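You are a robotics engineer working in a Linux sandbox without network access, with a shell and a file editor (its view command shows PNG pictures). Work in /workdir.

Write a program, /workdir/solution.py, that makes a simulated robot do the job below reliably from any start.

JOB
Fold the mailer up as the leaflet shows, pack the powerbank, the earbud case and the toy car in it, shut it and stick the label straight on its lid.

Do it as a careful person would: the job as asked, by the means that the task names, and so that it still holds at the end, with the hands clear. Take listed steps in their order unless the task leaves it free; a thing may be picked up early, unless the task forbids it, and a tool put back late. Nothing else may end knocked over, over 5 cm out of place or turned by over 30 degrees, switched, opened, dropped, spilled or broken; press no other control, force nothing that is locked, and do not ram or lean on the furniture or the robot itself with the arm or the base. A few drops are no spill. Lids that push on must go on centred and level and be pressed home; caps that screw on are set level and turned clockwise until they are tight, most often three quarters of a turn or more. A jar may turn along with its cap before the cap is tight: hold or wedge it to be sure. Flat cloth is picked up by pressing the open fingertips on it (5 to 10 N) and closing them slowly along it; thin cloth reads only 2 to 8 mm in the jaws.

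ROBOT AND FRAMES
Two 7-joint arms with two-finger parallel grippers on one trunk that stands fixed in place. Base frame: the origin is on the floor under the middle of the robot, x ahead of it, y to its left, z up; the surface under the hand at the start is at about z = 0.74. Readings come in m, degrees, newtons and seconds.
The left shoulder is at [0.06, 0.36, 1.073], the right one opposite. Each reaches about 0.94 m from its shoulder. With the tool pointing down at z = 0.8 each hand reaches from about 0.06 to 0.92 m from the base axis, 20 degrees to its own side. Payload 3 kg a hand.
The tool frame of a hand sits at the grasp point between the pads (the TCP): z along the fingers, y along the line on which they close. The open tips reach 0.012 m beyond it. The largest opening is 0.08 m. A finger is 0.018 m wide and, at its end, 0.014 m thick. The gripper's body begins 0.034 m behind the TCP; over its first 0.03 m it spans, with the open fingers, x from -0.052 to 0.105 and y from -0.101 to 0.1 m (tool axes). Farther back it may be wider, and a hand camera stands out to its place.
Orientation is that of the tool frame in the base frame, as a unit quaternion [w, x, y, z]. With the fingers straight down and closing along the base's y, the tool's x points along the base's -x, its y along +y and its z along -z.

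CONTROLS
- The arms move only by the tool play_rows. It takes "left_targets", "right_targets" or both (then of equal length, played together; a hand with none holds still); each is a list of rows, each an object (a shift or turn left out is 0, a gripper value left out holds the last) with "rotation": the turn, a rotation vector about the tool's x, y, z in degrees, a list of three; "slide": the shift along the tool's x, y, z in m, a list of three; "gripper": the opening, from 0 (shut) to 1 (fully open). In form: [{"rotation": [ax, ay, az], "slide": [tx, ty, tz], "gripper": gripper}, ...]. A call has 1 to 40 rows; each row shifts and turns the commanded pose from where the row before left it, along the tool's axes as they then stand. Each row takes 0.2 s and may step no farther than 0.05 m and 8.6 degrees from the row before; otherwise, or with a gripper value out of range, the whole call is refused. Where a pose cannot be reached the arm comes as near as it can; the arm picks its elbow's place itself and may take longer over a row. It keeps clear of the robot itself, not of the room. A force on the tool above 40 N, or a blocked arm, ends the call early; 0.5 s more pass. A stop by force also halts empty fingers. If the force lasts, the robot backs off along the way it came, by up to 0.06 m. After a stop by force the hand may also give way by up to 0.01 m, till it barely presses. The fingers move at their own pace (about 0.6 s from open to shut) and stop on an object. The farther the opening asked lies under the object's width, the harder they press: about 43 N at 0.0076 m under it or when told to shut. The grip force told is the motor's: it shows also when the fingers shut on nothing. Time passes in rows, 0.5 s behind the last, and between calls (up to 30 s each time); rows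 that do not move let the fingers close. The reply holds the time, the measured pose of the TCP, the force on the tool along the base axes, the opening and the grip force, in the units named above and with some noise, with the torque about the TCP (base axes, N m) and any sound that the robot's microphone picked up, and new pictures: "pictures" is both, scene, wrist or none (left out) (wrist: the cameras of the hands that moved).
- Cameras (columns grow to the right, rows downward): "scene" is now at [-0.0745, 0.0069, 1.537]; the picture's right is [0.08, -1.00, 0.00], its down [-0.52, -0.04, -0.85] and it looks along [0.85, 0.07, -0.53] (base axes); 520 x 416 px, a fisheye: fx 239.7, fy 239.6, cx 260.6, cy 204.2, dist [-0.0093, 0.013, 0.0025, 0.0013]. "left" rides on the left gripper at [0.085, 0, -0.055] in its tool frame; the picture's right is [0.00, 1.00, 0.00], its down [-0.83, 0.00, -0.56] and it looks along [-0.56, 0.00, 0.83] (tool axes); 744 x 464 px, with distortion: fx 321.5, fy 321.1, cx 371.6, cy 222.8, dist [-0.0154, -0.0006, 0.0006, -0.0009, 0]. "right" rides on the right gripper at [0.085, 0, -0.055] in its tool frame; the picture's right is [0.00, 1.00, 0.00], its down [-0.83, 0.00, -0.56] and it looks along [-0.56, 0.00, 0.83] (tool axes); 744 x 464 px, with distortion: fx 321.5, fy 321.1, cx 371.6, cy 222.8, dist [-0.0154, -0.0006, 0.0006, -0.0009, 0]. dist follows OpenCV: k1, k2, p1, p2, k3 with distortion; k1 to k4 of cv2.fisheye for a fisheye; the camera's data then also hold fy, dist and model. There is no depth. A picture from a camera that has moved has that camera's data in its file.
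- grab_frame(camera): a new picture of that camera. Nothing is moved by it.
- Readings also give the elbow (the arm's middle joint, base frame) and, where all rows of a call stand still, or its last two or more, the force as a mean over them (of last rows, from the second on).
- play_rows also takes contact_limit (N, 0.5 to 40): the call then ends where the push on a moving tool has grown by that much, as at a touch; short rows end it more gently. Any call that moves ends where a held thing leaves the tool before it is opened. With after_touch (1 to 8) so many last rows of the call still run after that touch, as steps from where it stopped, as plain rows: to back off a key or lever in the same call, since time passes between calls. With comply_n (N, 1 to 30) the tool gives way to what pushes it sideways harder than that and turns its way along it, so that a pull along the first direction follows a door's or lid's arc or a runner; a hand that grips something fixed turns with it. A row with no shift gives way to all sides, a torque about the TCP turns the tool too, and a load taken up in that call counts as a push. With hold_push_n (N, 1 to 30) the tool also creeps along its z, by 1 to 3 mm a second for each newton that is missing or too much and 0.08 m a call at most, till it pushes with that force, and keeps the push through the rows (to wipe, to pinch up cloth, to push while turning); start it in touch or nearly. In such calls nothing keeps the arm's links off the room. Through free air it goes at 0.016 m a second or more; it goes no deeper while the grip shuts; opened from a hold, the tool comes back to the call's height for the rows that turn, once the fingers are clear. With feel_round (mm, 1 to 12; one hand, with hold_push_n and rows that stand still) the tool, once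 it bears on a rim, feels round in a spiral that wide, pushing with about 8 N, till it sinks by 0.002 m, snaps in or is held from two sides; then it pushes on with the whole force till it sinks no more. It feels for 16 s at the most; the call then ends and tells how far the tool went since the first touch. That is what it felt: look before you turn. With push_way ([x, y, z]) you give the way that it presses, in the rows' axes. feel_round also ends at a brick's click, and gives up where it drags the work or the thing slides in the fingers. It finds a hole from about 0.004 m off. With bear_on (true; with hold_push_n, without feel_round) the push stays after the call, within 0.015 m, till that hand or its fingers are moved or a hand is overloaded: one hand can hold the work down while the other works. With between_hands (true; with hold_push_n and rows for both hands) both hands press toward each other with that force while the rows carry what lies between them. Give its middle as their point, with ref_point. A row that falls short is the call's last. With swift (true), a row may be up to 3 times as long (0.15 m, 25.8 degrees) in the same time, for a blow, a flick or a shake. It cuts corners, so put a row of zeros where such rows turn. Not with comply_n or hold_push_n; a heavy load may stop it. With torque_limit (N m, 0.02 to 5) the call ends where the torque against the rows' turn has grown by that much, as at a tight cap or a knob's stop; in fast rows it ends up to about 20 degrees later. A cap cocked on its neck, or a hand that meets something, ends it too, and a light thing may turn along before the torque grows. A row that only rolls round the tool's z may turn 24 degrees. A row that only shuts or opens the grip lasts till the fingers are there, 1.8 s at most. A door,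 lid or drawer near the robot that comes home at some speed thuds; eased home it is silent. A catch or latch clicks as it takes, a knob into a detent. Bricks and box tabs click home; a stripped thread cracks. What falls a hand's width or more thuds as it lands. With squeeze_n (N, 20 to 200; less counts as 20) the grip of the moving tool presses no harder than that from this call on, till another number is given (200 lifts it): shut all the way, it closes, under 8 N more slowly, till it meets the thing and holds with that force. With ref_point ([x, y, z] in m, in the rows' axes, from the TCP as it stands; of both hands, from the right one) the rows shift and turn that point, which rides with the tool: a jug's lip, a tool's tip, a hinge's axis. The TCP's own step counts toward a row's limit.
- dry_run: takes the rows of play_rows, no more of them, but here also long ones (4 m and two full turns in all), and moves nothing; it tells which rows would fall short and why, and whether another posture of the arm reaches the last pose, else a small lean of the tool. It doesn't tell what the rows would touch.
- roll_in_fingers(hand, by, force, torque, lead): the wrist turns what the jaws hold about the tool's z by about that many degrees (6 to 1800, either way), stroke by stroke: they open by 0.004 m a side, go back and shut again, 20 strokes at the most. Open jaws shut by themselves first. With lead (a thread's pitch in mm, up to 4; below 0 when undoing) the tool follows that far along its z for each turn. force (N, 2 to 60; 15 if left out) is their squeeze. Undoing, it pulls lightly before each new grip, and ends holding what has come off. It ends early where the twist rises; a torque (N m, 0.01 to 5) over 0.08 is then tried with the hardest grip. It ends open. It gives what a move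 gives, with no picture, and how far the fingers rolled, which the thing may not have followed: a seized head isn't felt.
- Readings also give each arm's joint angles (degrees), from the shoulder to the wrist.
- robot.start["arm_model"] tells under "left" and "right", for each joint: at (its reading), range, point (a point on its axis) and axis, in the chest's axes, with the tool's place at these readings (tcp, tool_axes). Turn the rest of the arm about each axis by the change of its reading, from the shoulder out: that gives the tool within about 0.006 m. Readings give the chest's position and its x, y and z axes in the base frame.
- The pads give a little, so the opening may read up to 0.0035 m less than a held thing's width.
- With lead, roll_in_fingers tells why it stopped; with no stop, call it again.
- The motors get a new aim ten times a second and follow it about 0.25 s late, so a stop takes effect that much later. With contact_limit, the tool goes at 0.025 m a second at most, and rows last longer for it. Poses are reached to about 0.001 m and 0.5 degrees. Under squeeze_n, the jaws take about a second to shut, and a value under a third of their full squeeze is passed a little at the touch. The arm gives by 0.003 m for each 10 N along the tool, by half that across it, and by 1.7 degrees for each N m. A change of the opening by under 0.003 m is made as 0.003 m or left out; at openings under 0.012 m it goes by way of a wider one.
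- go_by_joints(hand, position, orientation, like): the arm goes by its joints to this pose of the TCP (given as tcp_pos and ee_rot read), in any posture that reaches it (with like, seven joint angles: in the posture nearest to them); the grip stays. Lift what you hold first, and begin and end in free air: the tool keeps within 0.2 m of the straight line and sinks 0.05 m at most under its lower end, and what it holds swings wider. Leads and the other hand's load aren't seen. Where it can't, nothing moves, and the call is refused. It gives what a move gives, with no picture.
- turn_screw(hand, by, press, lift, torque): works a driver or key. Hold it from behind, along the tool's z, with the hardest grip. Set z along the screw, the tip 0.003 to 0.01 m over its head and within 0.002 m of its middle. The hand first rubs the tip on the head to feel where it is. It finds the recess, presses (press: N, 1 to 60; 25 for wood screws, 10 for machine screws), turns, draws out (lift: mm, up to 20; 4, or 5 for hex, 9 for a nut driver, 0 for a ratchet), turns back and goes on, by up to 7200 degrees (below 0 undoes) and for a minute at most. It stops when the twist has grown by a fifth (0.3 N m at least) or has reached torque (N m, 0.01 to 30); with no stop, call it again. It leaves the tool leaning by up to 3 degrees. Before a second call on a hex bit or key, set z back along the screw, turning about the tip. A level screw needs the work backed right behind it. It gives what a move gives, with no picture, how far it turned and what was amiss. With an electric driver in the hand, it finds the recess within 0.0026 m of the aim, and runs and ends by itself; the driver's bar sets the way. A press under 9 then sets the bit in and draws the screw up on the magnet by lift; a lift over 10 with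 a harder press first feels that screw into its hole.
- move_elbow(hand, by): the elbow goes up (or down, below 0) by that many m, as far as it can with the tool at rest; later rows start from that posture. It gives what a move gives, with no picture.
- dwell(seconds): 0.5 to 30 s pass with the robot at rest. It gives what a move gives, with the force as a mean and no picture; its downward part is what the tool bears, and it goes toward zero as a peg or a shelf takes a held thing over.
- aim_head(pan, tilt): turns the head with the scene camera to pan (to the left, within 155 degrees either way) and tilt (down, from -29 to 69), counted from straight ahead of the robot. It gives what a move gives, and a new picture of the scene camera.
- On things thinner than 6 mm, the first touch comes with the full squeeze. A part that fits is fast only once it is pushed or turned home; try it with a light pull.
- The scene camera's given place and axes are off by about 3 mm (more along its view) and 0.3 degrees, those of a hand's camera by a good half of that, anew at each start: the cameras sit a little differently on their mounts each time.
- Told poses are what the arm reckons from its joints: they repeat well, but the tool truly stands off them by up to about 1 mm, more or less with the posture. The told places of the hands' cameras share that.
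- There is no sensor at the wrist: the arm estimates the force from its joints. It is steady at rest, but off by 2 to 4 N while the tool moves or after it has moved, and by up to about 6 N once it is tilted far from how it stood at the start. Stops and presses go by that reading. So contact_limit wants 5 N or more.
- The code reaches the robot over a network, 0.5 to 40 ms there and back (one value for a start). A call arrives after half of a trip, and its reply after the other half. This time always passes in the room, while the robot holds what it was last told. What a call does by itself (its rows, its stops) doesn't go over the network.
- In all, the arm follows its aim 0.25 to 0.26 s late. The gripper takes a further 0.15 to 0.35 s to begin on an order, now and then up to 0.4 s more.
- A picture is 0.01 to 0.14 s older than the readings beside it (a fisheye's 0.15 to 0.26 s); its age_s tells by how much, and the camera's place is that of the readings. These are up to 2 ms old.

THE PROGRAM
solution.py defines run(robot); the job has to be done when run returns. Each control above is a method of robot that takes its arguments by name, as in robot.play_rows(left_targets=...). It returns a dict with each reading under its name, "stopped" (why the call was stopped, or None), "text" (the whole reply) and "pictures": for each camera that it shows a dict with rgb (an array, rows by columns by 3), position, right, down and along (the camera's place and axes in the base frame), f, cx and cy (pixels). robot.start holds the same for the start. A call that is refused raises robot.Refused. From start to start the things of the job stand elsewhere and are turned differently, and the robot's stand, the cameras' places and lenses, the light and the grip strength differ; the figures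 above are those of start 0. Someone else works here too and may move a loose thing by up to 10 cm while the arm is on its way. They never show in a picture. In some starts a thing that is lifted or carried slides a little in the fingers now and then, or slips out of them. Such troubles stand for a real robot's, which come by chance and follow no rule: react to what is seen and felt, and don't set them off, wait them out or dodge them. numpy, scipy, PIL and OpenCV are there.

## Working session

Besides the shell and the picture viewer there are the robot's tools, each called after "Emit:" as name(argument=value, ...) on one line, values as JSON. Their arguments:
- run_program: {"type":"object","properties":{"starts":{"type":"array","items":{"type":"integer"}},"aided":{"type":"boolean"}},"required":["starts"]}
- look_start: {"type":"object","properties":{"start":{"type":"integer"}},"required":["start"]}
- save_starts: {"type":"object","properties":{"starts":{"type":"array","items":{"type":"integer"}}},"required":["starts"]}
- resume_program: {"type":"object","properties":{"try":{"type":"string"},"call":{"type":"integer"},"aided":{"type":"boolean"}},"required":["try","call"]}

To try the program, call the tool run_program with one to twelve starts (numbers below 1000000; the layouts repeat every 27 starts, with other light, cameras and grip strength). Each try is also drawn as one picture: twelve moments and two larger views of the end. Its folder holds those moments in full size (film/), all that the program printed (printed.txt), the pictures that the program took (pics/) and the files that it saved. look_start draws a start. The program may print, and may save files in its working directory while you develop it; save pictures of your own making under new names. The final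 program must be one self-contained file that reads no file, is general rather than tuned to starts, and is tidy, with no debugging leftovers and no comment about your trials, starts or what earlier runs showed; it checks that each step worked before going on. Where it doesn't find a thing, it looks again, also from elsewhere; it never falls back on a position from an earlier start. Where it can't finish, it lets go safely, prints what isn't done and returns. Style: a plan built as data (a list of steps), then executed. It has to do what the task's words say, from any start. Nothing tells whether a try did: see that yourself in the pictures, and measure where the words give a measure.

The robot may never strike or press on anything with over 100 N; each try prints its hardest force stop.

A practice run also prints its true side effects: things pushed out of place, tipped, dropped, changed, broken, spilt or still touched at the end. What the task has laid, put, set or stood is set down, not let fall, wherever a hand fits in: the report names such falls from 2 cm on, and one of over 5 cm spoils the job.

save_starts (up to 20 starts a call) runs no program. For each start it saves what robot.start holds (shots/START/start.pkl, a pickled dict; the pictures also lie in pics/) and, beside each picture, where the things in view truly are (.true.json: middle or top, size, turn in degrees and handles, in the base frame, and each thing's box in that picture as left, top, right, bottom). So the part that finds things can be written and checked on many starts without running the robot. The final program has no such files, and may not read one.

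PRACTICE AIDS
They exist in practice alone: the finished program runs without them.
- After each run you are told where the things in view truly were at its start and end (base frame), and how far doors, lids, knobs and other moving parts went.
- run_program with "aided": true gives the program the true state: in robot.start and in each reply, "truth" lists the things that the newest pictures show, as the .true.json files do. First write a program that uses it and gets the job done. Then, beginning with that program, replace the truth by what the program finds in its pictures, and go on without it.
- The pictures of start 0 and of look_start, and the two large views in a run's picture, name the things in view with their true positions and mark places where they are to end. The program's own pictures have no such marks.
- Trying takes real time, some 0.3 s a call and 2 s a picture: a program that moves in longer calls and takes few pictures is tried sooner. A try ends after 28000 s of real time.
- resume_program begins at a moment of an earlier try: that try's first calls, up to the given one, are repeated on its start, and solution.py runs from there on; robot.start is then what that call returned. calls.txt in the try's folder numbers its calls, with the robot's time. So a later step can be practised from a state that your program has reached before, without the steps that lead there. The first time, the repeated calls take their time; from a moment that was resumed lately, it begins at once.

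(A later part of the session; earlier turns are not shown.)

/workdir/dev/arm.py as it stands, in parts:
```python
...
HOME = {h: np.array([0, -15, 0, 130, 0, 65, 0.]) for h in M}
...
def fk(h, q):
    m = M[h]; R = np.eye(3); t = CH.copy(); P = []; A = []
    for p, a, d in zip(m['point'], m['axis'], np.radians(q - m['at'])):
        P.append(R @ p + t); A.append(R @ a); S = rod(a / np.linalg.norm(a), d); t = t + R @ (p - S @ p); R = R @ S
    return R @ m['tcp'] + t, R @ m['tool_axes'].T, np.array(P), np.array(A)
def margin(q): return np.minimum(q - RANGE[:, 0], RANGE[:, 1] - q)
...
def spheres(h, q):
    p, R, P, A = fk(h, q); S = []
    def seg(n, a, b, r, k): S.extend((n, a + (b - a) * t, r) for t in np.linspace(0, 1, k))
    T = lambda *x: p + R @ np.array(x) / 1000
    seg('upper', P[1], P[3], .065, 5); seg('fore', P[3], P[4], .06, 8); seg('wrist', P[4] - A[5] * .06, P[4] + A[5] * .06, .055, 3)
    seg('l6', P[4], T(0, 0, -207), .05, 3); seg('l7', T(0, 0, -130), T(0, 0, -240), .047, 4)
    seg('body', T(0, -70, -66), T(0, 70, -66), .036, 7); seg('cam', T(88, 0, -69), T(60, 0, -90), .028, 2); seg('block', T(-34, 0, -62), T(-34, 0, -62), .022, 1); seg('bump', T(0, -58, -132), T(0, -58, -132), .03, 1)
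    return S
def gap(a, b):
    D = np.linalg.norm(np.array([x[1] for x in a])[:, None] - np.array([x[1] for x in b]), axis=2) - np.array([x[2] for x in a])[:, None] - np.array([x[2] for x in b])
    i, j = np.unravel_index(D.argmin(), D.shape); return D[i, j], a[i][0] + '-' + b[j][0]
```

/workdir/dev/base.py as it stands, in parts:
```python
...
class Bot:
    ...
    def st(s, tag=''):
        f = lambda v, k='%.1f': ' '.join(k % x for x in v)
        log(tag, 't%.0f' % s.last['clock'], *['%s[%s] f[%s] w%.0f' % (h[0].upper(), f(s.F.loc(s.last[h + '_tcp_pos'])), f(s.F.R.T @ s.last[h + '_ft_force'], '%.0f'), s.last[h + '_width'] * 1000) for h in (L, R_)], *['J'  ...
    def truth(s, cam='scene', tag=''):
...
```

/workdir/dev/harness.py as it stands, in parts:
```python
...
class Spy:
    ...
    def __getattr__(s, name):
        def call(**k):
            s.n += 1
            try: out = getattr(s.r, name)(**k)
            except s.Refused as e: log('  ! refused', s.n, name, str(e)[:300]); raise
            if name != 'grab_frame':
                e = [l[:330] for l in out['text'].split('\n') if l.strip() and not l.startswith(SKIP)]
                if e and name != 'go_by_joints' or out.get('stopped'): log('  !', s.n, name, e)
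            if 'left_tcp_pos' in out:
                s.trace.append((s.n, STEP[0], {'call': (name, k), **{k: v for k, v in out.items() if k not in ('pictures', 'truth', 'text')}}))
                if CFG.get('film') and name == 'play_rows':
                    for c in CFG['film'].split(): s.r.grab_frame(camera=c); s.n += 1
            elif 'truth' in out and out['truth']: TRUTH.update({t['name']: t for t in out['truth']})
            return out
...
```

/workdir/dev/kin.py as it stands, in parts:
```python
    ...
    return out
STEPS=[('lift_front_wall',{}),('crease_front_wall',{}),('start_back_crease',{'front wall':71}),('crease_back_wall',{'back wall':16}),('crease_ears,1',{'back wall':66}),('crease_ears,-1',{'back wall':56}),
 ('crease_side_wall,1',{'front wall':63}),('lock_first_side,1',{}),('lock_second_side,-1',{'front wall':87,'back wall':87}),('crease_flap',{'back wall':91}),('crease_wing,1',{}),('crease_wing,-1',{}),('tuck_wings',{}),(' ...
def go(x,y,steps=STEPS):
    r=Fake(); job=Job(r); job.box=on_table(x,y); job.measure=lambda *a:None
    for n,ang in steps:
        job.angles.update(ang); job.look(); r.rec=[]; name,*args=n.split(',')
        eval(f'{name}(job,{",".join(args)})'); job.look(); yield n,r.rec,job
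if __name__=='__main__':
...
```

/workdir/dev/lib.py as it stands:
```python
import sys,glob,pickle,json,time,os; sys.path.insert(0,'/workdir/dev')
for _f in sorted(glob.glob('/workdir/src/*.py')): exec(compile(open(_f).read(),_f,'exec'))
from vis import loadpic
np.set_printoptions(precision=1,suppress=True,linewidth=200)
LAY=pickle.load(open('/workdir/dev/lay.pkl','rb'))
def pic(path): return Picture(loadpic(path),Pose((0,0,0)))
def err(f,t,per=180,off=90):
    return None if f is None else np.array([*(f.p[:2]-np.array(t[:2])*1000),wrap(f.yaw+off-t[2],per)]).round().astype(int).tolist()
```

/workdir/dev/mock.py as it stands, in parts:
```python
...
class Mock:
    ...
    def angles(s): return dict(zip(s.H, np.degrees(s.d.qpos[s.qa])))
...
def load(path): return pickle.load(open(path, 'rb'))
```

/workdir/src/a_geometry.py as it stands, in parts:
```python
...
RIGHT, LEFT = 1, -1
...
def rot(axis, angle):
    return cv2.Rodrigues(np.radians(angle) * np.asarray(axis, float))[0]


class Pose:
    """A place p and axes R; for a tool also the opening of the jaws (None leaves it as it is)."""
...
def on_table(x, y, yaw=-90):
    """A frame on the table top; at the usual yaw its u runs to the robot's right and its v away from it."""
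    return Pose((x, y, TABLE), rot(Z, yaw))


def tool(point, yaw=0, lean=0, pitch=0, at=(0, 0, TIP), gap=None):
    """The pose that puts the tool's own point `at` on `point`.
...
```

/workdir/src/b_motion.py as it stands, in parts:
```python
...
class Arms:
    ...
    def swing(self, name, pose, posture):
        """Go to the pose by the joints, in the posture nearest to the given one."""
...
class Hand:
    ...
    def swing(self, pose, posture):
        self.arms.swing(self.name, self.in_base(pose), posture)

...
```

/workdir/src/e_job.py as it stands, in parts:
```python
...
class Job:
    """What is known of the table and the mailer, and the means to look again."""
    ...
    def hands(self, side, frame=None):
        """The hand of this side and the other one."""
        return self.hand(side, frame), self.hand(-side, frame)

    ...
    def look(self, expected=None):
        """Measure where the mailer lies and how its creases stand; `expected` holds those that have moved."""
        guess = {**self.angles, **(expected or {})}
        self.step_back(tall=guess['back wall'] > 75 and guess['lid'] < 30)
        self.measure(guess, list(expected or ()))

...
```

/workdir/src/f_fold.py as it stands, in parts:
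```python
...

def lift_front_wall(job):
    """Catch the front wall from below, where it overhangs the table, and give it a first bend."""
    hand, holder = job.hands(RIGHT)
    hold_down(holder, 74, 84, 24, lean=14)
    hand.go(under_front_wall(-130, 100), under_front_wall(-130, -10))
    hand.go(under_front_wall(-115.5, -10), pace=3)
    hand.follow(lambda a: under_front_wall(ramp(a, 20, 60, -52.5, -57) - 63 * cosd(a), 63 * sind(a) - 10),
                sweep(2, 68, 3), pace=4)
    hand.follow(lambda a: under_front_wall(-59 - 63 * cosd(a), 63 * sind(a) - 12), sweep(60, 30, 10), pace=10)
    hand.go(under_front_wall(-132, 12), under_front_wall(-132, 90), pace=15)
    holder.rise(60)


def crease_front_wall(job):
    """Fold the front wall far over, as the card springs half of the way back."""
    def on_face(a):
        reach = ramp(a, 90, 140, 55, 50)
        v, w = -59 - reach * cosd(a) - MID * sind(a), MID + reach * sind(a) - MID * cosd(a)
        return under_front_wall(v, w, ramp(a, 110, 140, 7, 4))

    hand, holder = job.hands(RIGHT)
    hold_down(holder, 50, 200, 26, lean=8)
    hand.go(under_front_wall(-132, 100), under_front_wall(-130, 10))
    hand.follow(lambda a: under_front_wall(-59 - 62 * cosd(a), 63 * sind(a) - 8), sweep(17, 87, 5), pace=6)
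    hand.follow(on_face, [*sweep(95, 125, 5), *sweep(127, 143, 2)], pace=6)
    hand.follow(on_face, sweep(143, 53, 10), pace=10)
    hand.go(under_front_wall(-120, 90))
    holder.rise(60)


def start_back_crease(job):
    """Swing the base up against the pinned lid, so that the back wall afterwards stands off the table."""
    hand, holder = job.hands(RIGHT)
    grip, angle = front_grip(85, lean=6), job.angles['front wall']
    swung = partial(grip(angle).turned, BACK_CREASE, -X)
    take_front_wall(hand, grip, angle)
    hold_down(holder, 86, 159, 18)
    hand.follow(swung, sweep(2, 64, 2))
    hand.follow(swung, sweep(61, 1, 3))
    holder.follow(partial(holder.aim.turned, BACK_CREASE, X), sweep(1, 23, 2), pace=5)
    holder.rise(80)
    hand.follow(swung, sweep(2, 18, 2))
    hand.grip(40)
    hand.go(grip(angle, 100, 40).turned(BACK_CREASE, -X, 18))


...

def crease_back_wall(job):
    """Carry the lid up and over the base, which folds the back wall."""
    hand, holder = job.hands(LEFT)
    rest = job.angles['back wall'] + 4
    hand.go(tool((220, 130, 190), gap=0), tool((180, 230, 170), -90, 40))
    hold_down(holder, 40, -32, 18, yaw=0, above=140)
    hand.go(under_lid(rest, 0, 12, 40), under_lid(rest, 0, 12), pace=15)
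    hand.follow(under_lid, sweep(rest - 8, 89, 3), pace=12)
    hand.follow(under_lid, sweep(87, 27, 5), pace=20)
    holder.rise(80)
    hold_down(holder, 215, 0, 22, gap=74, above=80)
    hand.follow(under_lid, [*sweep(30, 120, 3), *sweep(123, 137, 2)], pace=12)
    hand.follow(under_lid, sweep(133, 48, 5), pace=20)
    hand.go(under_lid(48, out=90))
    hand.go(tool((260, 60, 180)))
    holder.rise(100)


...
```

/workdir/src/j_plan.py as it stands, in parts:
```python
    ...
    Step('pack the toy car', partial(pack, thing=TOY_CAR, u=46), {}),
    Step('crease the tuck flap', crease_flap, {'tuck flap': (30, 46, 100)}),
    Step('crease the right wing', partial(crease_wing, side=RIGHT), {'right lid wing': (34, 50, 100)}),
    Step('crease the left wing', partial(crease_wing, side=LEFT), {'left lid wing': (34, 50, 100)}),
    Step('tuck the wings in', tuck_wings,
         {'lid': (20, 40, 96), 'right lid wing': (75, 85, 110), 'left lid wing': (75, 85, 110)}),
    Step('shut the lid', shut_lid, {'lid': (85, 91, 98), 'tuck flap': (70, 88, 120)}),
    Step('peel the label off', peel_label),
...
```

Emit:
run_program(starts=[2,14,18], aided=true)

```text
start 2: the program ran to its end; ended at 554 s after 203 calls; force stops 0; side effects: none; picture: runs/052_start2/film.png
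truly, at the start (base frame, m): mailer middle [0.576, -0.048, 0.741], turned -89.0 degrees; powerbank middle [0.841, 0.239, 0.75], turned 125.0 degrees; mailer inside top [0.58, -0.048, 0.743], turned -89.0 degrees; earbud case middle [0.83, 0.375, 0.751], turned -156.0 degrees; toy car middle [0.583, 0.295, 0.752], turned 51.0 degrees; label middle [0.713, -0.383, 0.815], turned -96.0 degrees; mailer right inner wall middle [0.579, -0.252, 0.741], turned to 0.0 degrees (shut 90.0, open 0.0); mailer right wall top middle [0.578, -0.218, 0.741], turned to 0.0 degrees (shut 90.0, open 0.0); mailer right outer wall middle [0.578, -0.183, 0.741], turned to -0.0 degrees (shut 90.0, open 0.0); mailer right front ear middle [0.489, -0.176, 0.741], turned to -0.0 degrees (shut 90.0, open 0.0); mailer left inner wall middle [0.572, 0.156, 0.741], turned to 0.0 degrees (shut 90.0, open 0.0); mailer right back ear middle [0.667, -0.173, 0.741], turned to 0.0 degrees (shut 90.0, open 0.0); mailer left wall top middle [0.573, 0.122, 0.741], turned to 0.0 degrees (shut 90.0, open 0.0); mailer left outer wall middle [0.573, 0.087, 0.741], turned to -0.0 degrees (shut 90.0, open 0.0); label feeder middle [0.752, -0.387, 0.777], turned -96.0 degrees; mailer left back ear middle [0.663, 0.079, 0.741], turned to 0.0 degrees (shut 90.0, open 0.0)
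truly, at the end (base frame, m): mailer middle [0.576, -0.048, 0.741], turned -89.0 degrees; powerbank middle [0.841, 0.239, 0.75], turned 125.0 degrees; mailer inside top [0.58, -0.048, 0.743], turned -89.0 degrees; earbud case middle [0.83, 0.375, 0.751], turned -156.0 degrees; toy car middle [0.583, 0.295, 0.752], turned 51.0 degrees; mailer right front ear middle [0.489, -0.176, 0.741], turned to -0.0 degrees (shut 90.0, open 0.0); mailer right outer wall middle [0.578, -0.183, 0.741], turned to -0.0 degrees (shut 90.0, open 0.0); mailer right wall top middle [0.578, -0.218, 0.741], turned to 0.0 degrees (shut 90.0, open 0.0); mailer right inner wall middle [0.579, -0.252, 0.741], turned to 0.0 degrees (shut 90.0, open 0.0); mailer left inner wall middle [0.572, 0.156, 0.741], turned to 0.0 degrees (shut 90.0, open 0.0); mailer front wall middle [0.485, -0.05, 0.741], turned to 0.0 degrees (shut 90.0, open 0.0); mailer left front ear middle [0.484, 0.076, 0.741], turned to -0.0 degrees (shut 90.0, open 0.0); mailer left wall top middle [0.573, 0.122, 0.741], turned to 0.0 degrees (shut 90.0, open 0.0); mailer left outer wall middle [0.573, 0.087, 0.741], turned to -0.0 degrees (shut 90.0, open 0.0); mailer right back ear middle [0.667, -0.173, 0.741], turned to 0.0 degrees (shut 90.0, open 0.0); mailer back wall middle [0.666, -0.047, 0.741], turned to -0.0 degrees (shut 90.0, open 0.0)
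truly, parts that move: mailer right inner wall turns from 90 (shut) to 0 (open) degrees: 0 at the start, 0 to 0 on the way, 0 at the end; mailer right wall top turns from 90 (shut) to 0 (open) degrees: 0 at the start, 0 to 0 on the way, 0 at the end; mailer right outer wall turns from 90 (shut) to 0 (open) degrees: -0 at the start, -0 to -0 on the way, -0 at the end; mailer right front ear turns from 90 (shut) to 0 (open) degrees: -0 at the start, -0 to -0 on the way, -0 at the end; mailer left inner wall turns from 90 (shut) to 0 (open) degrees: 0 at the start, 0 to 0 on the way, 0 at the end; mailer right back ear turns from 90 (shut) to 0 (open) degrees: 0 at the start, 0 to 0 on the way, 0 at the end; mailer left wall top turns from 90 (shut) to 0 (open) degrees: 0 at the start, 0 to 0 on the way, 0 at the end; mailer left outer wall turns from 90 (shut) to 0 (open) degrees: -0 at the start, -0 to -0 on the way, -0 at the end

start 14: the program ran to its end; ended at 537 s after 197 calls; force stops 0; side effects: none; picture: runs/052_start14/film.png
truly, at the start (base frame, m): mailer middle [0.555, -0.126, 0.741], turned -93.0 degrees; powerbank middle [0.656, 0.181, 0.75], turned 166.0 degrees; mailer inside top [0.559, -0.126, 0.743], turned -93.0 degrees; earbud case middle [0.546, 0.195, 0.751], turned -164.0 degrees; toy car middle [0.781, 0.211, 0.752], turned -21.0 degrees; label middle [0.721, -0.424, 0.815], turned -85.0 degrees; mailer right outer wall middle [0.547, -0.261, 0.741], turned to -0.0 degrees (shut 90.0, open 0.0); mailer right wall top middle [0.545, -0.296, 0.741], turned to 0.0 degrees (shut 90.0, open 0.0); mailer right front ear middle [0.458, -0.247, 0.741], turned to -0.0 degrees (shut 90.0, open 0.0); mailer right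 inner wall middle [0.543, -0.33, 0.741], turned to 0.0 degrees (shut 90.0, open 0.0); mailer right back ear middle [0.636, -0.257, 0.741], turned to 0.0 degrees (shut 90.0, open 0.0); mailer left inner wall middle [0.567, 0.078, 0.741], turned to 0.0 degrees (shut 90.0, open 0.0); mailer front wall middle [0.465, -0.121, 0.741], turned to 0.0 degrees (shut 90.0, open 0.0); mailer back wall middle [0.645, -0.131, 0.741], turned to -0.0 degrees (shut 90.0, open 0.0); mailer left wall top middle [0.565, 0.044, 0.741], turned to 0.0 degrees (shut 90.0, open 0.0); mailer right lid wing middle [0.728, -0.252, 0.741], turned to 0.0 degrees (shut 90.0, open 0.0)
truly, at the end (base frame, m): mailer middle [0.555, -0.126, 0.741], turned -93.0 degrees; powerbank middle [0.656, 0.181, 0.75], turned 166.0 degrees; mailer inside top [0.559, -0.126, 0.743], turned -93.0 degrees; earbud case middle [0.546, 0.195, 0.751], turned -164.0 degrees; toy car middle [0.781, 0.211, 0.752], turned -21.0 degrees; mailer right front ear middle [0.458, -0.247, 0.741], turned to -0.0 degrees (shut 90.0, open 0.0); mailer front wall middle [0.465, -0.121, 0.741], turned to 0.0 degrees (shut 90.0, open 0.0); mailer right outer wall middle [0.547, -0.261, 0.741], turned to -0.0 degrees (shut 90.0, open 0.0); mailer right inner wall middle [0.543, -0.33, 0.741], turned to 0.0 degrees (shut 90.0, open 0.0); mailer left inner wall middle [0.567, 0.078, 0.741], turned to 0.0 degrees (shut 90.0, open 0.0); mailer right back ear middle [0.636, -0.257, 0.741], turned to 0.0 degrees (shut 90.0, open 0.0); mailer left front ear middle [0.473, 0.005, 0.741], turned to -0.0 degrees (shut 90.0, open 0.0); mailer left wall top middle [0.565, 0.044, 0.741], turned to 0.0 degrees (shut 90.0, open 0.0); mailer back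 wall middle [0.645, -0.131, 0.741], turned to -0.0 degrees (shut 90.0, open 0.0); mailer left outer wall middle [0.563, 0.009, 0.741], turned to -0.0 degrees (shut 90.0, open 0.0); mailer right lid wing middle [0.728, -0.252, 0.741], turned to 0.0 degrees (shut 90.0, open 0.0)
truly, parts that move: mailer right outer wall turns from 90 (shut) to 0 (open) degrees: -0 at the start, -0 to -0 on the way, -0 at the end; mailer right wall top turns from 90 (shut) to 0 (open) degrees: 0 at the start, 0 to 0 on the way, 0 at the end; mailer right front ear turns from 90 (shut) to 0 (open) degrees: -0 at the start, -0 to -0 on the way, -0 at the end; mailer right inner wall turns from 90 (shut) to 0 (open) degrees: 0 at the start, 0 to 0 on the way, 0 at the end; mailer right back ear turns from 90 (shut) to 0 (open) degrees: 0 at the start, 0 to 0 on the way, 0 at the end; mailer left inner wall turns from 90 (shut) to 0 (open) degrees: 0 at the start, 0 to 0 on the way, 0 at the end; mailer front wall turns from 90 (shut) to 0 (open) degrees: 0 at the start, 0 to 0 on the way, 0 at the end; mailer back wall turns from 90 (shut) to 0 (open) degrees: -0 at the start, -0 to -0 on the way, -0 at the end

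start 18: the program ran to its end; ended at 555 s after 202 calls; force stops 0; side effects: none; picture: runs/052_start18/film.png
truly, at the start (base frame, m): mailer middle [0.597, -0.03, 0.741], turned 87.0 degrees; powerbank middle [0.745, 0.251, 0.75], turned -137.0 degrees; mailer inside top [0.593, -0.03, 0.743], turned 87.0 degrees; earbud case middle [0.457, 0.289, 0.751], turned 106.0 degrees; toy car middle [0.499, 0.191, 0.752], turned 60.0 degrees; label middle [0.731, -0.358, 0.815], turned -96.0 degrees; mailer left wall top middle [0.587, -0.2, 0.741], turned to 0.0 degrees (shut 90.0, open 0.0); mailer left inner wall middle [0.585, -0.234, 0.741], turned to 0.0 degrees (shut 90.0, open 0.0); mailer left outer wall middle [0.589, -0.165, 0.741], turned to -0.0 degrees (shut 90.0, open 0.0); mailer left back ear middle [0.501, -0.151, 0.741], turned to 0.0 degrees (shut 90.0, open 0.0); mailer right inner wall middle [0.609, 0.174, 0.741], turned to 0.0 degrees (shut 90.0, open 0.0); mailer left front ear middle [0.679, -0.161, 0.741], turned to -0.0 degrees (shut 90.0, open 0.0); mailer right wall top middle [0.607, 0.14, 0.741], turned to 0.0 degrees (shut 90.0, open 0.0); mailer left lid wing middle [0.411, -0.135, 0.741], turned to 0.0 degrees (shut 90.0, open 0.0); mailer right outer wall middle [0.605, 0.105, 0.741], turned to -0.0 degrees (shut 90.0, open 0.0); mailer back wall middle [0.507, -0.025, 0.741], turned to -0.0 degrees (shut 90.0, open 0.0)
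truly, at the end (base frame, m): mailer middle [0.597, -0.03, 0.741], turned 87.0 degrees; powerbank middle [0.745, 0.251, 0.75], turned -137.0 degrees; mailer inside top [0.593, -0.03, 0.743], turned 87.0 degrees; earbud case middle [0.457, 0.289, 0.751], turned 106.0 degrees; toy car middle [0.499, 0.191, 0.752], turned 60.0 degrees; label middle [0.731, -0.358, 0.815], turned -96.0 degrees; mailer left back ear middle [0.501, -0.151, 0.741], turned to 0.0 degrees (shut 90.0, open 0.0); mailer left outer wall middle [0.589, -0.165, 0.741], turned to -0.0 degrees (shut 90.0, open 0.0); mailer back wall middle [0.507, -0.025, 0.741], turned to -0.0 degrees (shut 90.0, open 0.0); mailer left lid wing middle [0.411, -0.135, 0.741], turned to 0.0 degrees (shut 90.0, open 0.0); mailer left inner wall middle [0.585, -0.234, 0.741], turned to 0.0 degrees (shut 90.0, open 0.0); mailer lid middle [0.418, -0.02, 0.741], turned to -0.0 degrees (shut 90.0, open 0.0); mailer left front ear middle [0.679, -0.161, 0.741], turned to -0.0 degrees (shut 90.0, open 0.0); mailer right inner wall middle [0.609, 0.174, 0.741], turned to 0.0 degrees (shut 90.0, open 0.0); mailer front wall middle [0.687, -0.035, 0.741], turned to 0.0 degrees (shut 90.0, open 0.0); mailer right wall top middle [0.607, 0.14, 0.741], turned to 0.0 degrees (shut 90.0, open 0.0)
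truly, parts that move: mailer left wall top turns from 90 (shut) to 0 (open) degrees: 0 at the start, 0 to 0 on the way, 0 at the end; mailer left inner wall turns from 90 (shut) to 0 (open) degrees: 0 at the start, 0 to 0 on the way, 0 at the end; mailer left outer wall turns from 90 (shut) to 0 (open) degrees: -0 at the start, -0 to -0 on the way, -0 at the end; mailer left back ear turns from 90 (shut) to 0 (open) degrees: 0 at the start, 0 to 0 on the way, 0 at the end; mailer right inner wall turns from 90 (shut) to 0 (open) degrees: 0 at the start, 0 to 0 on the way, 0 at the end; mailer left front ear turns from 90 (shut) to 0 (open) degrees: -0 at the start, -0 to -0 on the way, -0 at the end; mailer right wall top turns from 90 (shut) to 0 (open) degrees: 0 at the start, 0 to 0 on the way, 0 at the end; mailer left lid wing turns from 90 (shut) to 0 (open) degrees: 0 at the start, 0 to 0 on the way, 0 at the end
```

```bash
cd /workdir && ./logs 60 400 | grep -v "^=="
```

```text
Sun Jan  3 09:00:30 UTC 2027
#### 052_start14
place 440 0
  ! 79 play_rows ["stopped in row 3 (left hand): the arm was blocked (arm near the robot's body); the commanded pose is now the measured one"]
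  TROUBLE stopped in row 3 (left hand): the arm was blocked (arm near the robot's body); the commanded pose is now the measured one [('crease_ears', 929), ('go', 223), ('play', 174)] r [192.4   0.    8.8] J[43, 7, -17, 154, 30, 19, -92] l [ 124.5 -102.7   62.2] J[90, -17, -71, 170, -54, 0, 71]
END
#### 052_start18
place 540 100
END
#### 052_start2
place 470 20
END
```

```bash
cd /workdir && cat > dev/ns.py <<'EOF'
from lib import *
import arm
def calls(pattern):
    for d in sorted(glob.glob('/workdir/runs/'+pattern)):
        T=pickle.load(open(d+'/trace.pkl','rb'))
        for (n0,s0,a),(n,s,b) in zip(T,T[1:]):
            if 'call' not in b or b['call'][0]!='play_rows' or b['stopped']: continue
            for h in ('left','right'):
                rows=b['call'][1].get(h+'_targets')
                if rows: yield d[-9:],n,s,h,np.array(a[h+'_joint angles']),rows,np.array(b[h+'_joint angles'])
def jac(h,q,w=1):
    a,S,P,A=arm.fk(h,q); return a,S,np.vstack([np.cross(A,a-P).T,A.T*w])
def sim(h,q,rows,null=None,sub=2):
    a,S,_=jac(h,q); P=Pose(a,S); q=q.copy(); Q=[]
    for r in rows:
        G=P*Pose(r['slide'],rot(r['rotation'],1))
        for k in range(1,sub+1):
            T=P*Pose(np.array(r['slide'])*k/sub,rot(r['rotation'],k/sub))
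            for i in range(3):
                a,S,J=jac(h,q); e=np.r_[T.p-a,cv2.Rodrigues(T.R@S.T)[0].ravel()]; Ji=J.T@np.linalg.inv(J@J.T+1e-6*np.eye(6)); dq=np.degrees(Ji@e)
                if null and i==0: z=null(h,q); dq+=z-Ji@(J@z)
                q+=dq
            Q.append(q.copy())
        P=G
    return q,Q
if __name__=='__main__':
    for d,n,s,h,q0,rows,q1 in calls('052_start2'):
        q,Q=sim(h,q0,rows)
        if n<70: print(n,s[:14],h[0],len(rows),q1.round().astype(int),'moved',abs(q1-q0).max().round(),'res',(q1-q).round(1))
EOF
python3 dev/ns.py
```

```text
2 air l 13 [ 29 -25 -17 152  14  49 -76] moved 77.0 res [-0.3  0.1  0.2  0.   0.1  0.2 -0.3]
2 air r 13 [ 31 -23 -13 150  16  47 -72] moved 73.0 res [-0.4  0.   0.5  0.  -0.  -0.1  0.1]
3 lift the front l 8 [ 36  20  -8 128  31  30 -88] moved 45.0 res [-1.6 -0.   1.6 -0.  -0.9 -0.4  0.6]
4 lift the front l 3 [ 35  22  -7 127  32  28 -90] moved 2.0 res [-0.1  0.   0.1  0.  -0.2 -0.1  0.1]
5 lift the front l 10 [ 36  23  -8 127  35  27 -92] moved 2.0 res [ 1.6  0.  -1.7 -0.1  1.2  0.5 -0.8]
6 lift the front r 15 [ 27  13  24 151  -3  12  62] moved 134.0 res [ 0.  -0.3  0.2  0.   0.8  0.4 -0.5]
7 lift the front r 5 [ 26  14  23 149  -4  13  60] moved 2.0 res [ 0.1  0.1 -0.1 -0.1 -0.   0.  -0.1]
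8 lift the front r 23 [ 21   6  27 145   4  24  52] moved 11.0 res [ 0.2 -0.1 -0.2  0.1  0.2  0.  -0.2]
9 lift the front r 8 [ 24   9  27 149   2  18  56] moved 6.0 res [ 0.2  0.  -0.2  0.  -0.1 -0.1  0.2]
10 lift the front r 8 [ 24  -6  30 151  14  30  50] moved 14.0 res [ 0.1 -0.  -0.2 -0.   0.   0.1  0.1]
11 lift the front l 3 [ 38  16 -10 128  28  33 -86] moved 8.0 res [-0.7 -0.   0.7  0.1 -0.3 -0.1  0.1]
12 lift the front l 20 [ 30 -25 -18 152  13  49 -76] moved 41.0 res [ 0.7 -0.1 -0.6  0.  -0.3 -0.1  0.1]
12 lift the front r 20 [ 26 -22  -8 150  19  48 -74] moved 125.0 res [-0.1  0.  -0.2  0.1  0.3 -0.1 -0.8]
13 crease the fro l 10 [ 35  36 -12  99  21  44 -79] moved 62.0 res [-0.2  0.2 -0.  -0.3 -0.1  0.4  0.3]
14 crease the fro l 3 [ 35  38 -11  99  21  42 -79] moved 2.0 res [-0.1  0.1  0.3 -0.1 -0.2 -0.   0.2]
15 crease the fro l 11 [ 34  39 -11  99  21  41 -80] moved 1.0 res [-0.2  0.   0.2 -0.  -0.1 -0.  -0. ]
16 crease the fro r 15 [ 21  10  31 151  -2  16  61] moved 135.0 res [ 0.6  0.2 -0.5 -0.3  0.1  0.4 -0. ]
17 crease the fro r 16 [ 16   8  30 143   2  26  51] moved 10.0 res [ 0.2 -0.2 -0.3  0.   0.3  0.  -0.4]
18 crease the fro r 17 [ 17  15  25 136  -7  28  55] moved 9.0 res [ 0.1 -0.3 -0.2  0.3  0.1 -0.3 -0.1]
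19 crease the fro r 10 [ 18   6  31 147   4  22  53] moved 12.0 res [ 0.4  0.  -0.4 -0.  -0.2 -0.2  0.2]
20 crease the fro r 2 [ 19  -5  34 149  14  30  49] moved 11.0 res [ 0.1  0.1 -0.1 -0.  -0.1 -0.1  0. ]
21 crease the fro l 3 [ 35  33 -12  99  19  46 -77] moved 6.0 res [-0.5 -0.1  0.7  0.1 -0.5 -0.1  0.3]
22 crease the fro l 20 [ 33 -26 -21 152  12  49 -74] moved 59.0 res [ 0.7 -0.1 -0.8  0.2 -0.2 -0.3 -0. ]
22 crease the fro r 20 [ 22 -22  -4 150  21  48 -76] moved 125.0 res [ 0.4 -0.  -0.4  0.1 -0.2 -0.   0.1]
23 start the back r 7 [  0  -7  42 159 -26   9 -24] moved 51.0 res [ 0.3 -0.  -0.4 -0.3 -1.5  0.4  1.7]
24 start the back r 4 [-17   5  52 153 -62  11   3] moved 37.0 res [-6.9  0.8  6.7 -0.2 -1.7  0.8  1.1]
25 start the back r 1 [-17   5  52 153 -62  11   3] moved 0.0 res [ 0.2  0.  -0.1 -0.1  0.2  0.  -0.1]
26 start the back l 9 [ 38  30 -15 111  11  41 -73] moved 55.0 res [ 0.1 -0.1 -0.2 -0.1 -0.1 -0.1  0.1]
27 start the back l 2 [ 38  31 -14 111  12  39 -74] moved 2.0 res [-0.2 -0.1  0.1  0.1 -0.1  0.   0.1]
28 start the back l 9 [ 38  32 -14 111  12  38 -74] moved 1.0 res [-0.1  0.   0.1  0.  -0.1 -0.   0. ]
29 start the back r 32 [-14  38  48  95   3  93 -53] moved 82.0 res [-0.1 -0.1  0.   0.3 -0.  -0.2 -0.5]
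30 start the back r 21 [-21   4  56 153 -55  10  -3] moved 82.0 res [-0.6 -0.8  1.3  0.3  3.6  0.2 -2.4]
31 start the back l 12 [ 53  25 -27 128   0   9 -60] moved 29.0 res [-0.7 -0.3  0.6  0.  -0.7  0.1  0.5]
32 start the back l 4 [ 57  15 -32 128  -6  19 -57] moved 10.0 res [-1.2 -0.   1.1 -0.  -0.5 -0.   0.4]
33 start the back r 9 [-21  -3  61 147  13  30 -61] moved 67.0 res [ 1.4 -0.1 -1.3  0.2  0.3 -0.2 -0.6]
34 start the back r 1 [-21  -3  61 147  12  30 -61] moved 0.0 res [-0.1  0.   0.   0.  -0.1  0.   0.1]
35 start the back r 2 [-19 -14  58 145  25  41 -69] moved 12.0 res [-1.7 -0.7  1.8 -0.   1.3  0.2 -0.9]
36 start the back l 10 [ 66 -40 -54 151 -18  50 -52] moved 55.0 res [ 1.4 -1.3 -1.5 -0.2 -1.8  0.7  1. ]
36 start the back r 10 [-19 -27  35 148  40  57 -89] moved 24.0 res [ 0.1 -0.1 -0.   0.1 -0.3 -0.1  0.5]
37 crease the bac l 24 [ 42  30 -46 100  65  75  62] moved 114.0 res [-0.9 -0.6  1.3 -0.  -0.7 -0.8  0.7]
38 crease the bac r 15 [-71 -34 115 132  47  43  10] moved 99.0 res [ 0.   0.1 -0.2 -0.  -0.1  0.1  0. ]
39 crease the bac r 2 [-73 -35 118 132  50  42   8] moved 3.0 res [ 0.  -0.1  0.1 -0.1  0.1  0.1 -0.1]
40 crease the bac r 9 [-75 -36 120 132  51  41   7] moved 2.0 res [-0.  -0.1 -0.1 -0.   0.   0.1 -0. ]
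41 crease the bac l 14 [ 37  48 -33  91  85  71  54] moved 20.0 res [ 0.2 -0.  -0.2  0.2  0.  -0.  -0.5]
42 crease the bac l 27 [ 56  -4 -38 135  65  51  63] moved 52.0 res [-2.5  0.1  2.5 -0.1  0.2  0.2  0. ]
43 crease the bac l 13 [ 42  40 -37  98  82  72  56] moved 44.0 res [ 1.8  1.1 -2.5 -0.1  1.4  1.4 -0.2]
44 crease the bac r 4 [-62 -29 104 133  40  48  14] moved 16.0 res [ 0.4 -0.2 -0.4  0.1  0.3  0.1 -0.2]
45 crease the bac r 14 [-43  12  61 148 -22  28 -52] moved 66.0 res [ 3.7 -1.6 -3.2  0.2  3.3 -0.9 -2.4]
46 crease the bac r 2 [-38  15  56 147 -28  27 -48] moved 6.0 res [ 0.2 -0.  -0.2  0.1  0.  -0.1 -0. ]
47 crease the bac r 10 [-35  17  52 147 -32  26 -45] moved 4.0 res [ 0.1 -0.  -0.  -0.   0.1  0.  -0. ]
48 crease the bac l 39 [ 63 -21 -35 161  74  32  53] moved 63.0 res [-0.6 -0.2  0.7  0.1 -0.1  0.   0.3]
49 crease the bac l 18 [ 49  28 -42 108  78  70  58] moved 53.0 res [ 0.2  0.5 -0.5 -0.3  0.3  0.6 -0.1]
50 crease the bac l 3 [ 44  27 -46 110  74  76  52] moved 6.0 res [ 0.5 -0.  -0.4  0.2  0.2 -0.  -0.1]
51 crease the bac l 13 [ 58 -13 -48 136 -12  53  18] moved 86.0 res [-1.6  0.3  1.5  0.   0.8 -0.  -0.7]
52 crease the bac r 5 [-42 -13  66 147  19  40 -82] moved 51.0 res [ 2.4  1.2 -2.6  0.2 -1.9 -0.4  1.3]
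53 crease the bac l 14 [ 73 -47 -60 151 -29  54 -44] moved 62.0 res [ 1.  -0.8 -0.8 -0.2 -1.4  0.5  1. ]
53 crease the bac r 14 [-27 -30  42 148  44  60 -93] moved 25.0 res [ 0.   0.1  0.  -0.1 -0.1 -0.   0.3]
54 fold the right l 5 [ 114  -24 -104  150  -35   27  -50] moved 43.0 res [-1.1 -0.9  0.8  0.1 -0.9  0.5  0.7]
55 fold the right l 3 [ 120  -25 -111  149  -38   25  -48] moved 7.0 res [ 0.3 -0.1 -0.4 -0.1 -0.4 -0.1  0.2]
56 fold the right l 10 [ 124  -26 -115  149  -40   24  -46] moved 4.0 res [-0.2  0.   0.2  0.1 -0.  -0.   0.1]
57 fold the right r 6 [-25  26  42 126  16  47 -82] moved 56.0 res [ 1.2 -0.5 -1.3 -0.1  0.8  0.1 -0.6]
58 fold the right r 2 [-23  28  42 125  16  45 -80] moved 2.0 res [ 0.1 -0.1 -0.1  0.2  0.1 -0.2  0. ]
59 fold the right r 39 [ 16  23  20 124  -5  31  39] moved 119.0 res [ 0.3 -0.1 -0.2  0.1  0.6  0.  -0.7]
60 fold the right r 11 [ 10  15  21 134   0  29  31] moved 9.0 res [ 0.1 -0.1 -0.1 -0.   0.3 -0.  -0.2]
61 fold the right r 6 [  9   4  23 131   5  42  28] moved 13.0 res [ 0.2  0.2 -0.3 -0.  -0.1 -0.   0.1]
62 fold the right r 5 [ 29 -10  18 162  59  11 -11] moved 54.0 res [ 0.3 -0.2 -0.6 -0.1 -0.6  0.3  0.4]
63 fold the right r 6 [ 31   3  16 156  84   6 -38] moved 27.0 res [-0.3  0.   0.3  0.3 -0.8  0.1  0.9]
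64 fold the right r 39 [ 32  10  11 145  49  17  -3] moved 35.0 res [-0.6 -0.   0.6  0.   0.5 -0.4 -0.3]
65 fold the right r 12 [ 27   5   9 151  57  16 -18] moved 15.0 res [-0.4 -0.1  0.2  0.  -0.2  0.1  0.1]
66 fold the right r 6 [ 24 -11   8 153  36  28   1] moved 20.0 res [-0.2  0.1  0.2 -0.2 -0.4  0.1  0.4]
67 fold the right l 3 [102 -25 -90 150 -32  32 -51] moved 25.0 res [-0.1 -0.2  0.1 -0.  -0.3  0.2  0.3]
68 fold the right l 12 [ 57 -37 -40 128 -23  83  -4] moved 50.0 res [-0.4  0.5  0.4 -0.2  0.2  0.  -0. ]
69 fold the right l 13 [ 73 -48 -61 150 -29  54 -43] moved 39.0 res [ 0.4 -0.4 -0.3 -0.  -0.3  0.3  0.2]
69 fold the right r 13 [ 25 -22  -8 150  19  48 -74] moved 75.0 res [-0.2 -0.1  0.4  0.1 -0.2 -0.3  0.2]
```

```bash
cd /workdir
cat > dev/kk.py <<'EOF'
"""kinematic evaluation with the min-norm controller"""
from lib import *
import arm, mock
M=arm.M
KK={h:[(np.array([[0,-a[2],a[1]],[a[2],0,-a[0]],[-a[1],a[0],0]])) for a in M[h]['axis']/np.linalg.norm(M[h]['axis'],axis=1,keepdims=True)] for h in M}
KK={h:(np.array(k),np.array(k)@np.array(k)) for h,k in KK.items()}
def fk(h,q):
    m=M[h]; d=np.radians(q-m['at']); S=np.eye(3)+np.sin(d)[:,None,None]*KK[h][0]+(1-np.cos(d))[:,None,None]*KK[h][1]
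    T=np.zeros((7,4,4)); T[:,:3,:3]=S; T[:,:3,3]=m['point']-(S@m['point'][...,None])[...,0]; T[:,3,3]=1; T[0,2,3]+=1.0728
    for i in range(1,7): T[i]=T[i-1]@T[i]
    R=T[:,:3,:3]; return R[6]@m['tcp']+T[6,:3,3],R[6]@m['tool_axes'].T,(R@m['point'][...,None])[...,0]+T[:,:3,3],(R@m['axis'][...,None])[...,0]
def step(h,q,T,n=6):
    for i in range(n):
        a,S,P,A=fk(h,q); e=np.r_[T.p/1000-a,cv2.Rodrigues(T.R@S.T)[0].ravel()]
        if abs(e).max()<1e-3: break
        r=a-P; J=np.vstack([(A[:,[1,2,0]]*r[:,[2,0,1]]-A[:,[2,0,1]]*r[:,[1,2,0]]).T,A.T]); dq=J.T@np.linalg.solve(J@J.T+1e-6*np.eye(6),e)
        q=q+np.degrees(dq)/max(1,abs(dq).max()/.12)
    return q
def nearest(h,T,like):
    like=np.array(like,float); q=step(h,like,T,80)
    for i in range(25): q=step(h,q+np.clip(.5*(like-q),-8,8),T,20)
    return q
class Fake:
    class Refused(Exception): pass
    def __init__(s):
        s.P={'left':on_table(500,360)*tool((0,0,300),gap=80),'right':on_table(500,-360)*tool((0,0,300),gap=80)}; s.rec=[]
        s.Q={h:nearest(h,s.P[h],arm.HOME[h]) for h in s.P}; s.start=s.reply(); s.where=''
    def reply(s):
        r={'stopped':None,'text':'click every row is in reach'}
        for h,p in s.P.items(): r.update({h+'_tcp_pos':p.p/1000,h+'_ee_rot':mock.wq(p.R),h+'_width':.0055,h+'_joint angles':s.Q[h],h+'_ft_force':[0,0,0]})
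        return r
    def tag(s):
        f=sys._getframe(); t=''
        while f:
            if '/src/' in f.f_code.co_filename and f.f_code.co_name not in('perform','run','<lambda>','attempt'): t=f'{f.f_code.co_name[:8]}:{f.f_lineno}'
            f=f.f_back
        return t
    def go_by_joints(s,hand,position,orientation,like):
        w,x,y,z=orientation; s.P[hand]=Pose(np.array(position)*1000,Rotation.from_quat([x,y,z,w]).as_matrix(),s.P[hand].gap); s.Q[hand]=nearest(hand,s.P[hand],like)
        s.rec.append((dict(s.P),dict(s.Q),s.tag())); return s.reply()
    def play_rows(s,left_targets=None,right_targets=None,**k):
        T={h:t for h,t in (('left',left_targets),('right',right_targets)) if t}; tag=s.tag()
        for i in range(len(next(iter(T.values())))):
            for h,t in T.items():
                assert np.linalg.norm(t[i]['slide'])<=.05 and np.linalg.norm(t[i]['rotation'])<=8.6
                s.P[h]=s.P[h]*Pose(np.array(t[i]['slide'])*1000,rot(t[i]['rotation'],1),t[i].get('gripper',s.P[h].gap/80)*80); s.Q[h]=step(h,s.Q[h],s.P[h])
            s.rec.append((dict(s.P),dict(s.Q),tag))
        return s.reply()
    def dry_run(s,**k): return s.reply()
    def dwell(s,**k): return s.reply()
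def swivel(h,q):
    a,S,P,A=fk(h,q); ax=P[4]-P[1]; ax/=np.linalg.norm(ax); e=P[3]-P[1]; up=Z-ax*ax[2]
    return np.degrees(np.arctan2(e@np.cross(ax,up),e@up))*(1 if h=='right' else -1)   # + = outward
def judge(rec):
    out={}
    for h in ('left','right'):
        Q=np.array([r[1][h] for r in rec]); mg=np.minimum(Q-arm.RANGE[:,0],arm.RANGE[:,1]-Q); mg[:,3]=Q[:,3]-20; i,j=np.unravel_index(mg.argmin(),mg.shape); k=Q[:,3].argmax()
        sw=[swivel(h,q) for q in Q[::4]]
        out[h[0]]=dict(lim=round(mg[i,j]),j=j+1,at=rec[i][2],j4=round(Q[k,3]),at4=rec[k][2],sw=(round(min(sw)),round(max(sw))),end=Q[-1].round().astype(int).tolist())
    out['gap']=min((round(g*1000),n,r[2]) for r in rec[::3] for g,n in [arm.gap(arm.spheres('left',r[1]['left']),arm.spheres('right',r[1]['right']))])
    return out
def brief(o): return ' | '.join('%s J4 %d %-12s J%d m%-3d sw%4d%4d'%(h,o[h]['j4'],o[h]['at4'],o[h]['j'],o[h]['lim'],*o[h]['sw']) for h in 'lr')+' | gap %d %s %s'%o['gap']
STEPS=[('lift_front_wall',{}),('crease_front_wall',{}),('start_back_crease',{'front wall':71}),('crease_back_wall',{'back wall':16}),('crease_ears,1',{'back wall':66}),('crease_ears,-1',{'back wall':56,'front wall':64}),
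 ('crease_side_wall,1',{'front wall':58}),('lock_first_side,1',{'front wall':63}),('lock_second_side,-1',{'front wall':87,'back wall':87}),('crease_flap',{'back wall':91}),('crease_wing,1',{}),('crease_wing,-1',{}),('tuck_wings',{}),('shut_lid',{'lid':40})]
def new(place):
    r=Fake(); job=Job(r); job.box=on_table(*place); job.measure=lambda *a,**k:None; job.is_twisted=lambda h:False; return r,job
def one(place,k,like=None):
    r,job=new(place)
    for n,a in STEPS[:k+1]: job.angles.update(a)
    job.look()
    if like is not None:
        for h in job.hands(RIGHT): h.swing(h.aim,mirror(like[h.side],h.side))
    r.rec=[]; name,*args=n.split(','); eval(f'{name}(job,{",".join(args)})')
    if k+1<len(STEPS): job.angles.update(STEPS[k+1][1])
    job.look(); return r.rec
def mirror(q,side): return np.array(q,float)
EOF
cat > dev/t.py <<'EOF'
from kk import *
like=(20,-15,0,155,25,35,-85)
for pl in [(500,20),(470,125),(470,125,-105)]:
  print(pl)
  for k,(n,_) in enumerate(STEPS):
    t=time.time(); print(n.ljust(20),brief(judge(one(pl,k,{1:like,-1:like}))))
EOF
time python3 dev/t.py
```

```text
(500, 20)
lift_front_wall      l J4 151 look:60      J6 m53  sw   0   3 | r J4 154 lift_fro:55  J6 m35  sw  -1   5 | gap 35 wrist-l7 lift_fro:57
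crease_front_wall    l J4 151 look:60      J2 m46  sw  -2   1 | r J4 154 crease_f:73  J6 m37  sw   0   4 | gap 50 wrist-l7 crease_f:76
start_back_crease    l J4 157 look:60      J6 m32  sw -12   9 | r J4 156 start_ba:86  J6 m30  sw  -7  29 | gap 43 wrist-block start_ba:88
crease_back_wall     l J4 152 crease_b:117 J2 m41  sw  -3   3 | r J4 149 crease_b:111 J6 m46  sw  -3   6 | gap 87 cam-l7 crease_b:113
crease_ears,1        l J4 151 look:60      J6 m43  sw   0   2 | r J4 152 crease_e:150 J6 m41  sw -14   4 | gap 50 wrist-wrist crease_e:147
crease_ears,-1       l J4 156 crease_e:150 J6 m43  sw -13   6 | r J4 149 look:60      J6 m43  sw   0   3 | gap 58 wrist-wrist crease_e:147
crease_side_wall,1   l J4 161 crease_s:197 J6 m32  sw  -1  19 | r J4 154 crease_s:204 J6 m56  sw  -1   1 | gap 85 body-body crease_s:199
lock_first_side,1    l J4 154 look:60      J5 m56  sw  -1   4 | r J4 156 lock_fir:250 J6 m42  sw  -2  16 | gap 90 body-block lock_fir:253
lock_second_side,-1  l J4 154 lock_sec:272 J6 m52  sw  -6   4 | r J4 150 lock_sec:271 J7 m55  sw  -1   3 | gap 45 body-body lock_sec:273
crease_flap          l J4 147 look:60      J6 m79  sw   0   0 | r J4 145 look:60      J5 m56  sw  -1   2 | gap 284 block-cam crease_f:18
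crease_wing,1        l J4 157 crease_w:51  J7 m38  sw  -4   3 | r J4 146 crease_w:44  J2 m65  sw  -1   5 | gap 133 body-body crease_w:49
crease_wing,-1       l J4 147 crease_w:44  J2 m65  sw  -1   4 | r J4 154 crease_w:44  J7 m39  sw  -4   4 | gap 133 body-body crease_w:49
tuck_wings           l J4 150 look:60      J5 m65  sw  -1   2 | r J4 149 tuck_win:73  J5 m60  sw  -1   3 | gap 194 body-body tuck_win:69
shut_lid             l J4 151 look:60      J5 m47  sw  -2   4 | r J4 149 shut_lid:97  J6 m40  sw -17   4 | gap 50 cam-block shut_lid:100
(470, 125)
lift_front_wall      l J4 156 look:60      J6 m51  sw  -1   4 | r J4 148 lift_fro:55  J6 m41  sw   0   3 | gap 38 fore-body lift_fro:57
crease_front_wall    l J4 156 look:60      J2 m55  sw  -4   4 | r J4 148 crease_f:73  J6 m43  sw   0   3 | gap 42 fore-l7 crease_f:76
start_back_crease    l J4 165 look:60      J3 m-44 sw  -8   3 | r J4 150 start_ba:86  J6 m38  sw  -5  27 | gap 25 wrist-block start_ba:88
crease_back_wall     l J4 162 crease_b:117 J2 m48  sw  -3   6 | r J4 148 crease_b:110 J6 m49  sw  -2   6 | gap 87 cam-l7 crease_b:113
crease_ears,1        l J4 156 look:60      J6 m43  sw  -2   5 | r J4 148 look:60      J6 m36  sw -16   5 | gap 45 wrist-wrist crease_e:147
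crease_ears,-1       l J4 168 crease_e:150 J6 m41  sw -17  22 | r J4 148 look:60      J6 m42  sw   0   4 | gap 86 wrist-wrist crease_e:147
crease_side_wall,1   l J4 175 look:60      J3 m-6  sw -30  27 | r J4 155 crease_s:196 J6 m51  sw  -1   4 | gap 85 body-body crease_s:199
lock_first_side,1    l J4 158 lock_fir:264 J6 m63  sw  -3   4 | r J4 155 lock_fir:256 J6 m47  sw  -3  15 | gap 90 body-block lock_fir:253
lock_second_side,-1  l J4 159 lock_sec:272 J6 m46  sw  -4   6 | r J4 146 look:60      J6 m45  sw  -3  10 | gap 45 body-body lock_sec:273
crease_flap          l J4 154 crease_f:15  J2 m76  sw   3   3 | r J4 145 crease_f:15  J5 m42  sw  -2   4 | gap 284 block-cam crease_f:18
crease_wing,1        l J4 167 crease_w:44  J7 m24  sw  -5   6 | r J4 147 look:60      J5 m61  sw  -2   9 | gap 133 body-body crease_w:49
crease_wing,-1       l J4 154 crease_w:44  J2 m66  sw  -2   3 | r J4 150 crease_w:44  J7 m34  sw  -3   5 | gap 133 body-body crease_w:49
tuck_wings           l J4 156 look:60      J2 m73  sw  -3   3 | r J4 151 tuck_win:73  J5 m45  sw  -2   6 | gap 194 body-body tuck_win:69
shut_lid             l J4 156 look:60      J5 m58  sw  -4   3 | r J4 148 look:60      J6 m52  sw -13   8 | gap 50 cam-body shut_lid:100
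(470, 125, -105)
lift_front_wall      l J4 156 look:60      J6 m57  sw  -1   4 | r J4 148 lift_fro:55  J7 m36  sw  -1   2 | gap 37 fore-l7 lift_fro:57
crease_front_wall    l J4 156 look:60      J2 m51  sw  -3   4 | r J4 148 crease_f:73  J7 m37  sw  -1   2 | gap 14 fore-l7 crease_f:75
start_back_crease    l J4 161 look:60      J6 m28  sw -11   3 | r J4 149 start_ba:86  J6 m47  sw  -3  30 | gap 9 wrist-block start_ba:88
crease_back_wall     l J4 157 look:60      J2 m38  sw  -6   7 | r J4 148 crease_b:110 J6 m44  sw  -2   5 | gap 87 cam-l7 crease_b:113
crease_ears,1        l J4 156 look:60      J6 m50  sw  -2   4 | r J4 148 look:60      J6 m5   sw -18  22 | gap 68 wrist-wrist crease_e:147
crease_ears,-1       l J4 164 crease_e:150 J6 m53  sw -13  17 | r J4 148 crease_e:144 J6 m35  sw  -1   5 | gap 92 wrist-l6 crease_e:148
crease_side_wall,1   l J4 175 crease_s:197 J6 m-12 sw -27  14 | r J4 163 crease_s:196 J5 m22  sw  -3   5 | gap 86 body-body crease_s:200
lock_first_side,1    l J4 156 lock_fir:249 J2 m63  sw  -4   6 | r J4 162 lock_fir:256 J5 m22  sw  -6  14 | gap 90 body-block lock_fir:253
lock_second_side,-1  l J4 156 look:60      J6 m48  sw  -8   5 | r J4 148 look:60      J5 m22  sw  -5  11 | gap 37 wrist-fore lock_sec:273
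crease_flap          l J4 154 crease_f:15  J2 m76  sw   3   3 | r J4 158 crease_f:21  J5 m18  sw  -5   2 | gap 275 block-cam crease_f:18
crease_wing,1        l J4 161 crease_w:44  J6 m25  sw  -3   2 | r J4 156 crease_w:47  J5 m37  sw  -4   6 | gap 131 body-body crease_w:48
crease_wing,-1       l J4 154 crease_w:44  J2 m55  sw  -4   3 | r J4 155 crease_w:44  J7 m12  sw  -5   9 | gap 131 body-body crease_w:48
tuck_wings           l J4 156 look:60      J2 m63  sw  -3   3 | r J4 162 tuck_win:73  J5 m19  sw  -2   3 | gap 191 body-body tuck_win:68
shut_lid             l J4 156 look:60      J2 m59  sw  -5   3 | r J4 148 look:60      J2 m61  sw -12   7 | gap 50 cam-block shut_lid:100
real	0m6.164s
user	0m6.042s
sys	0m0.102s
```

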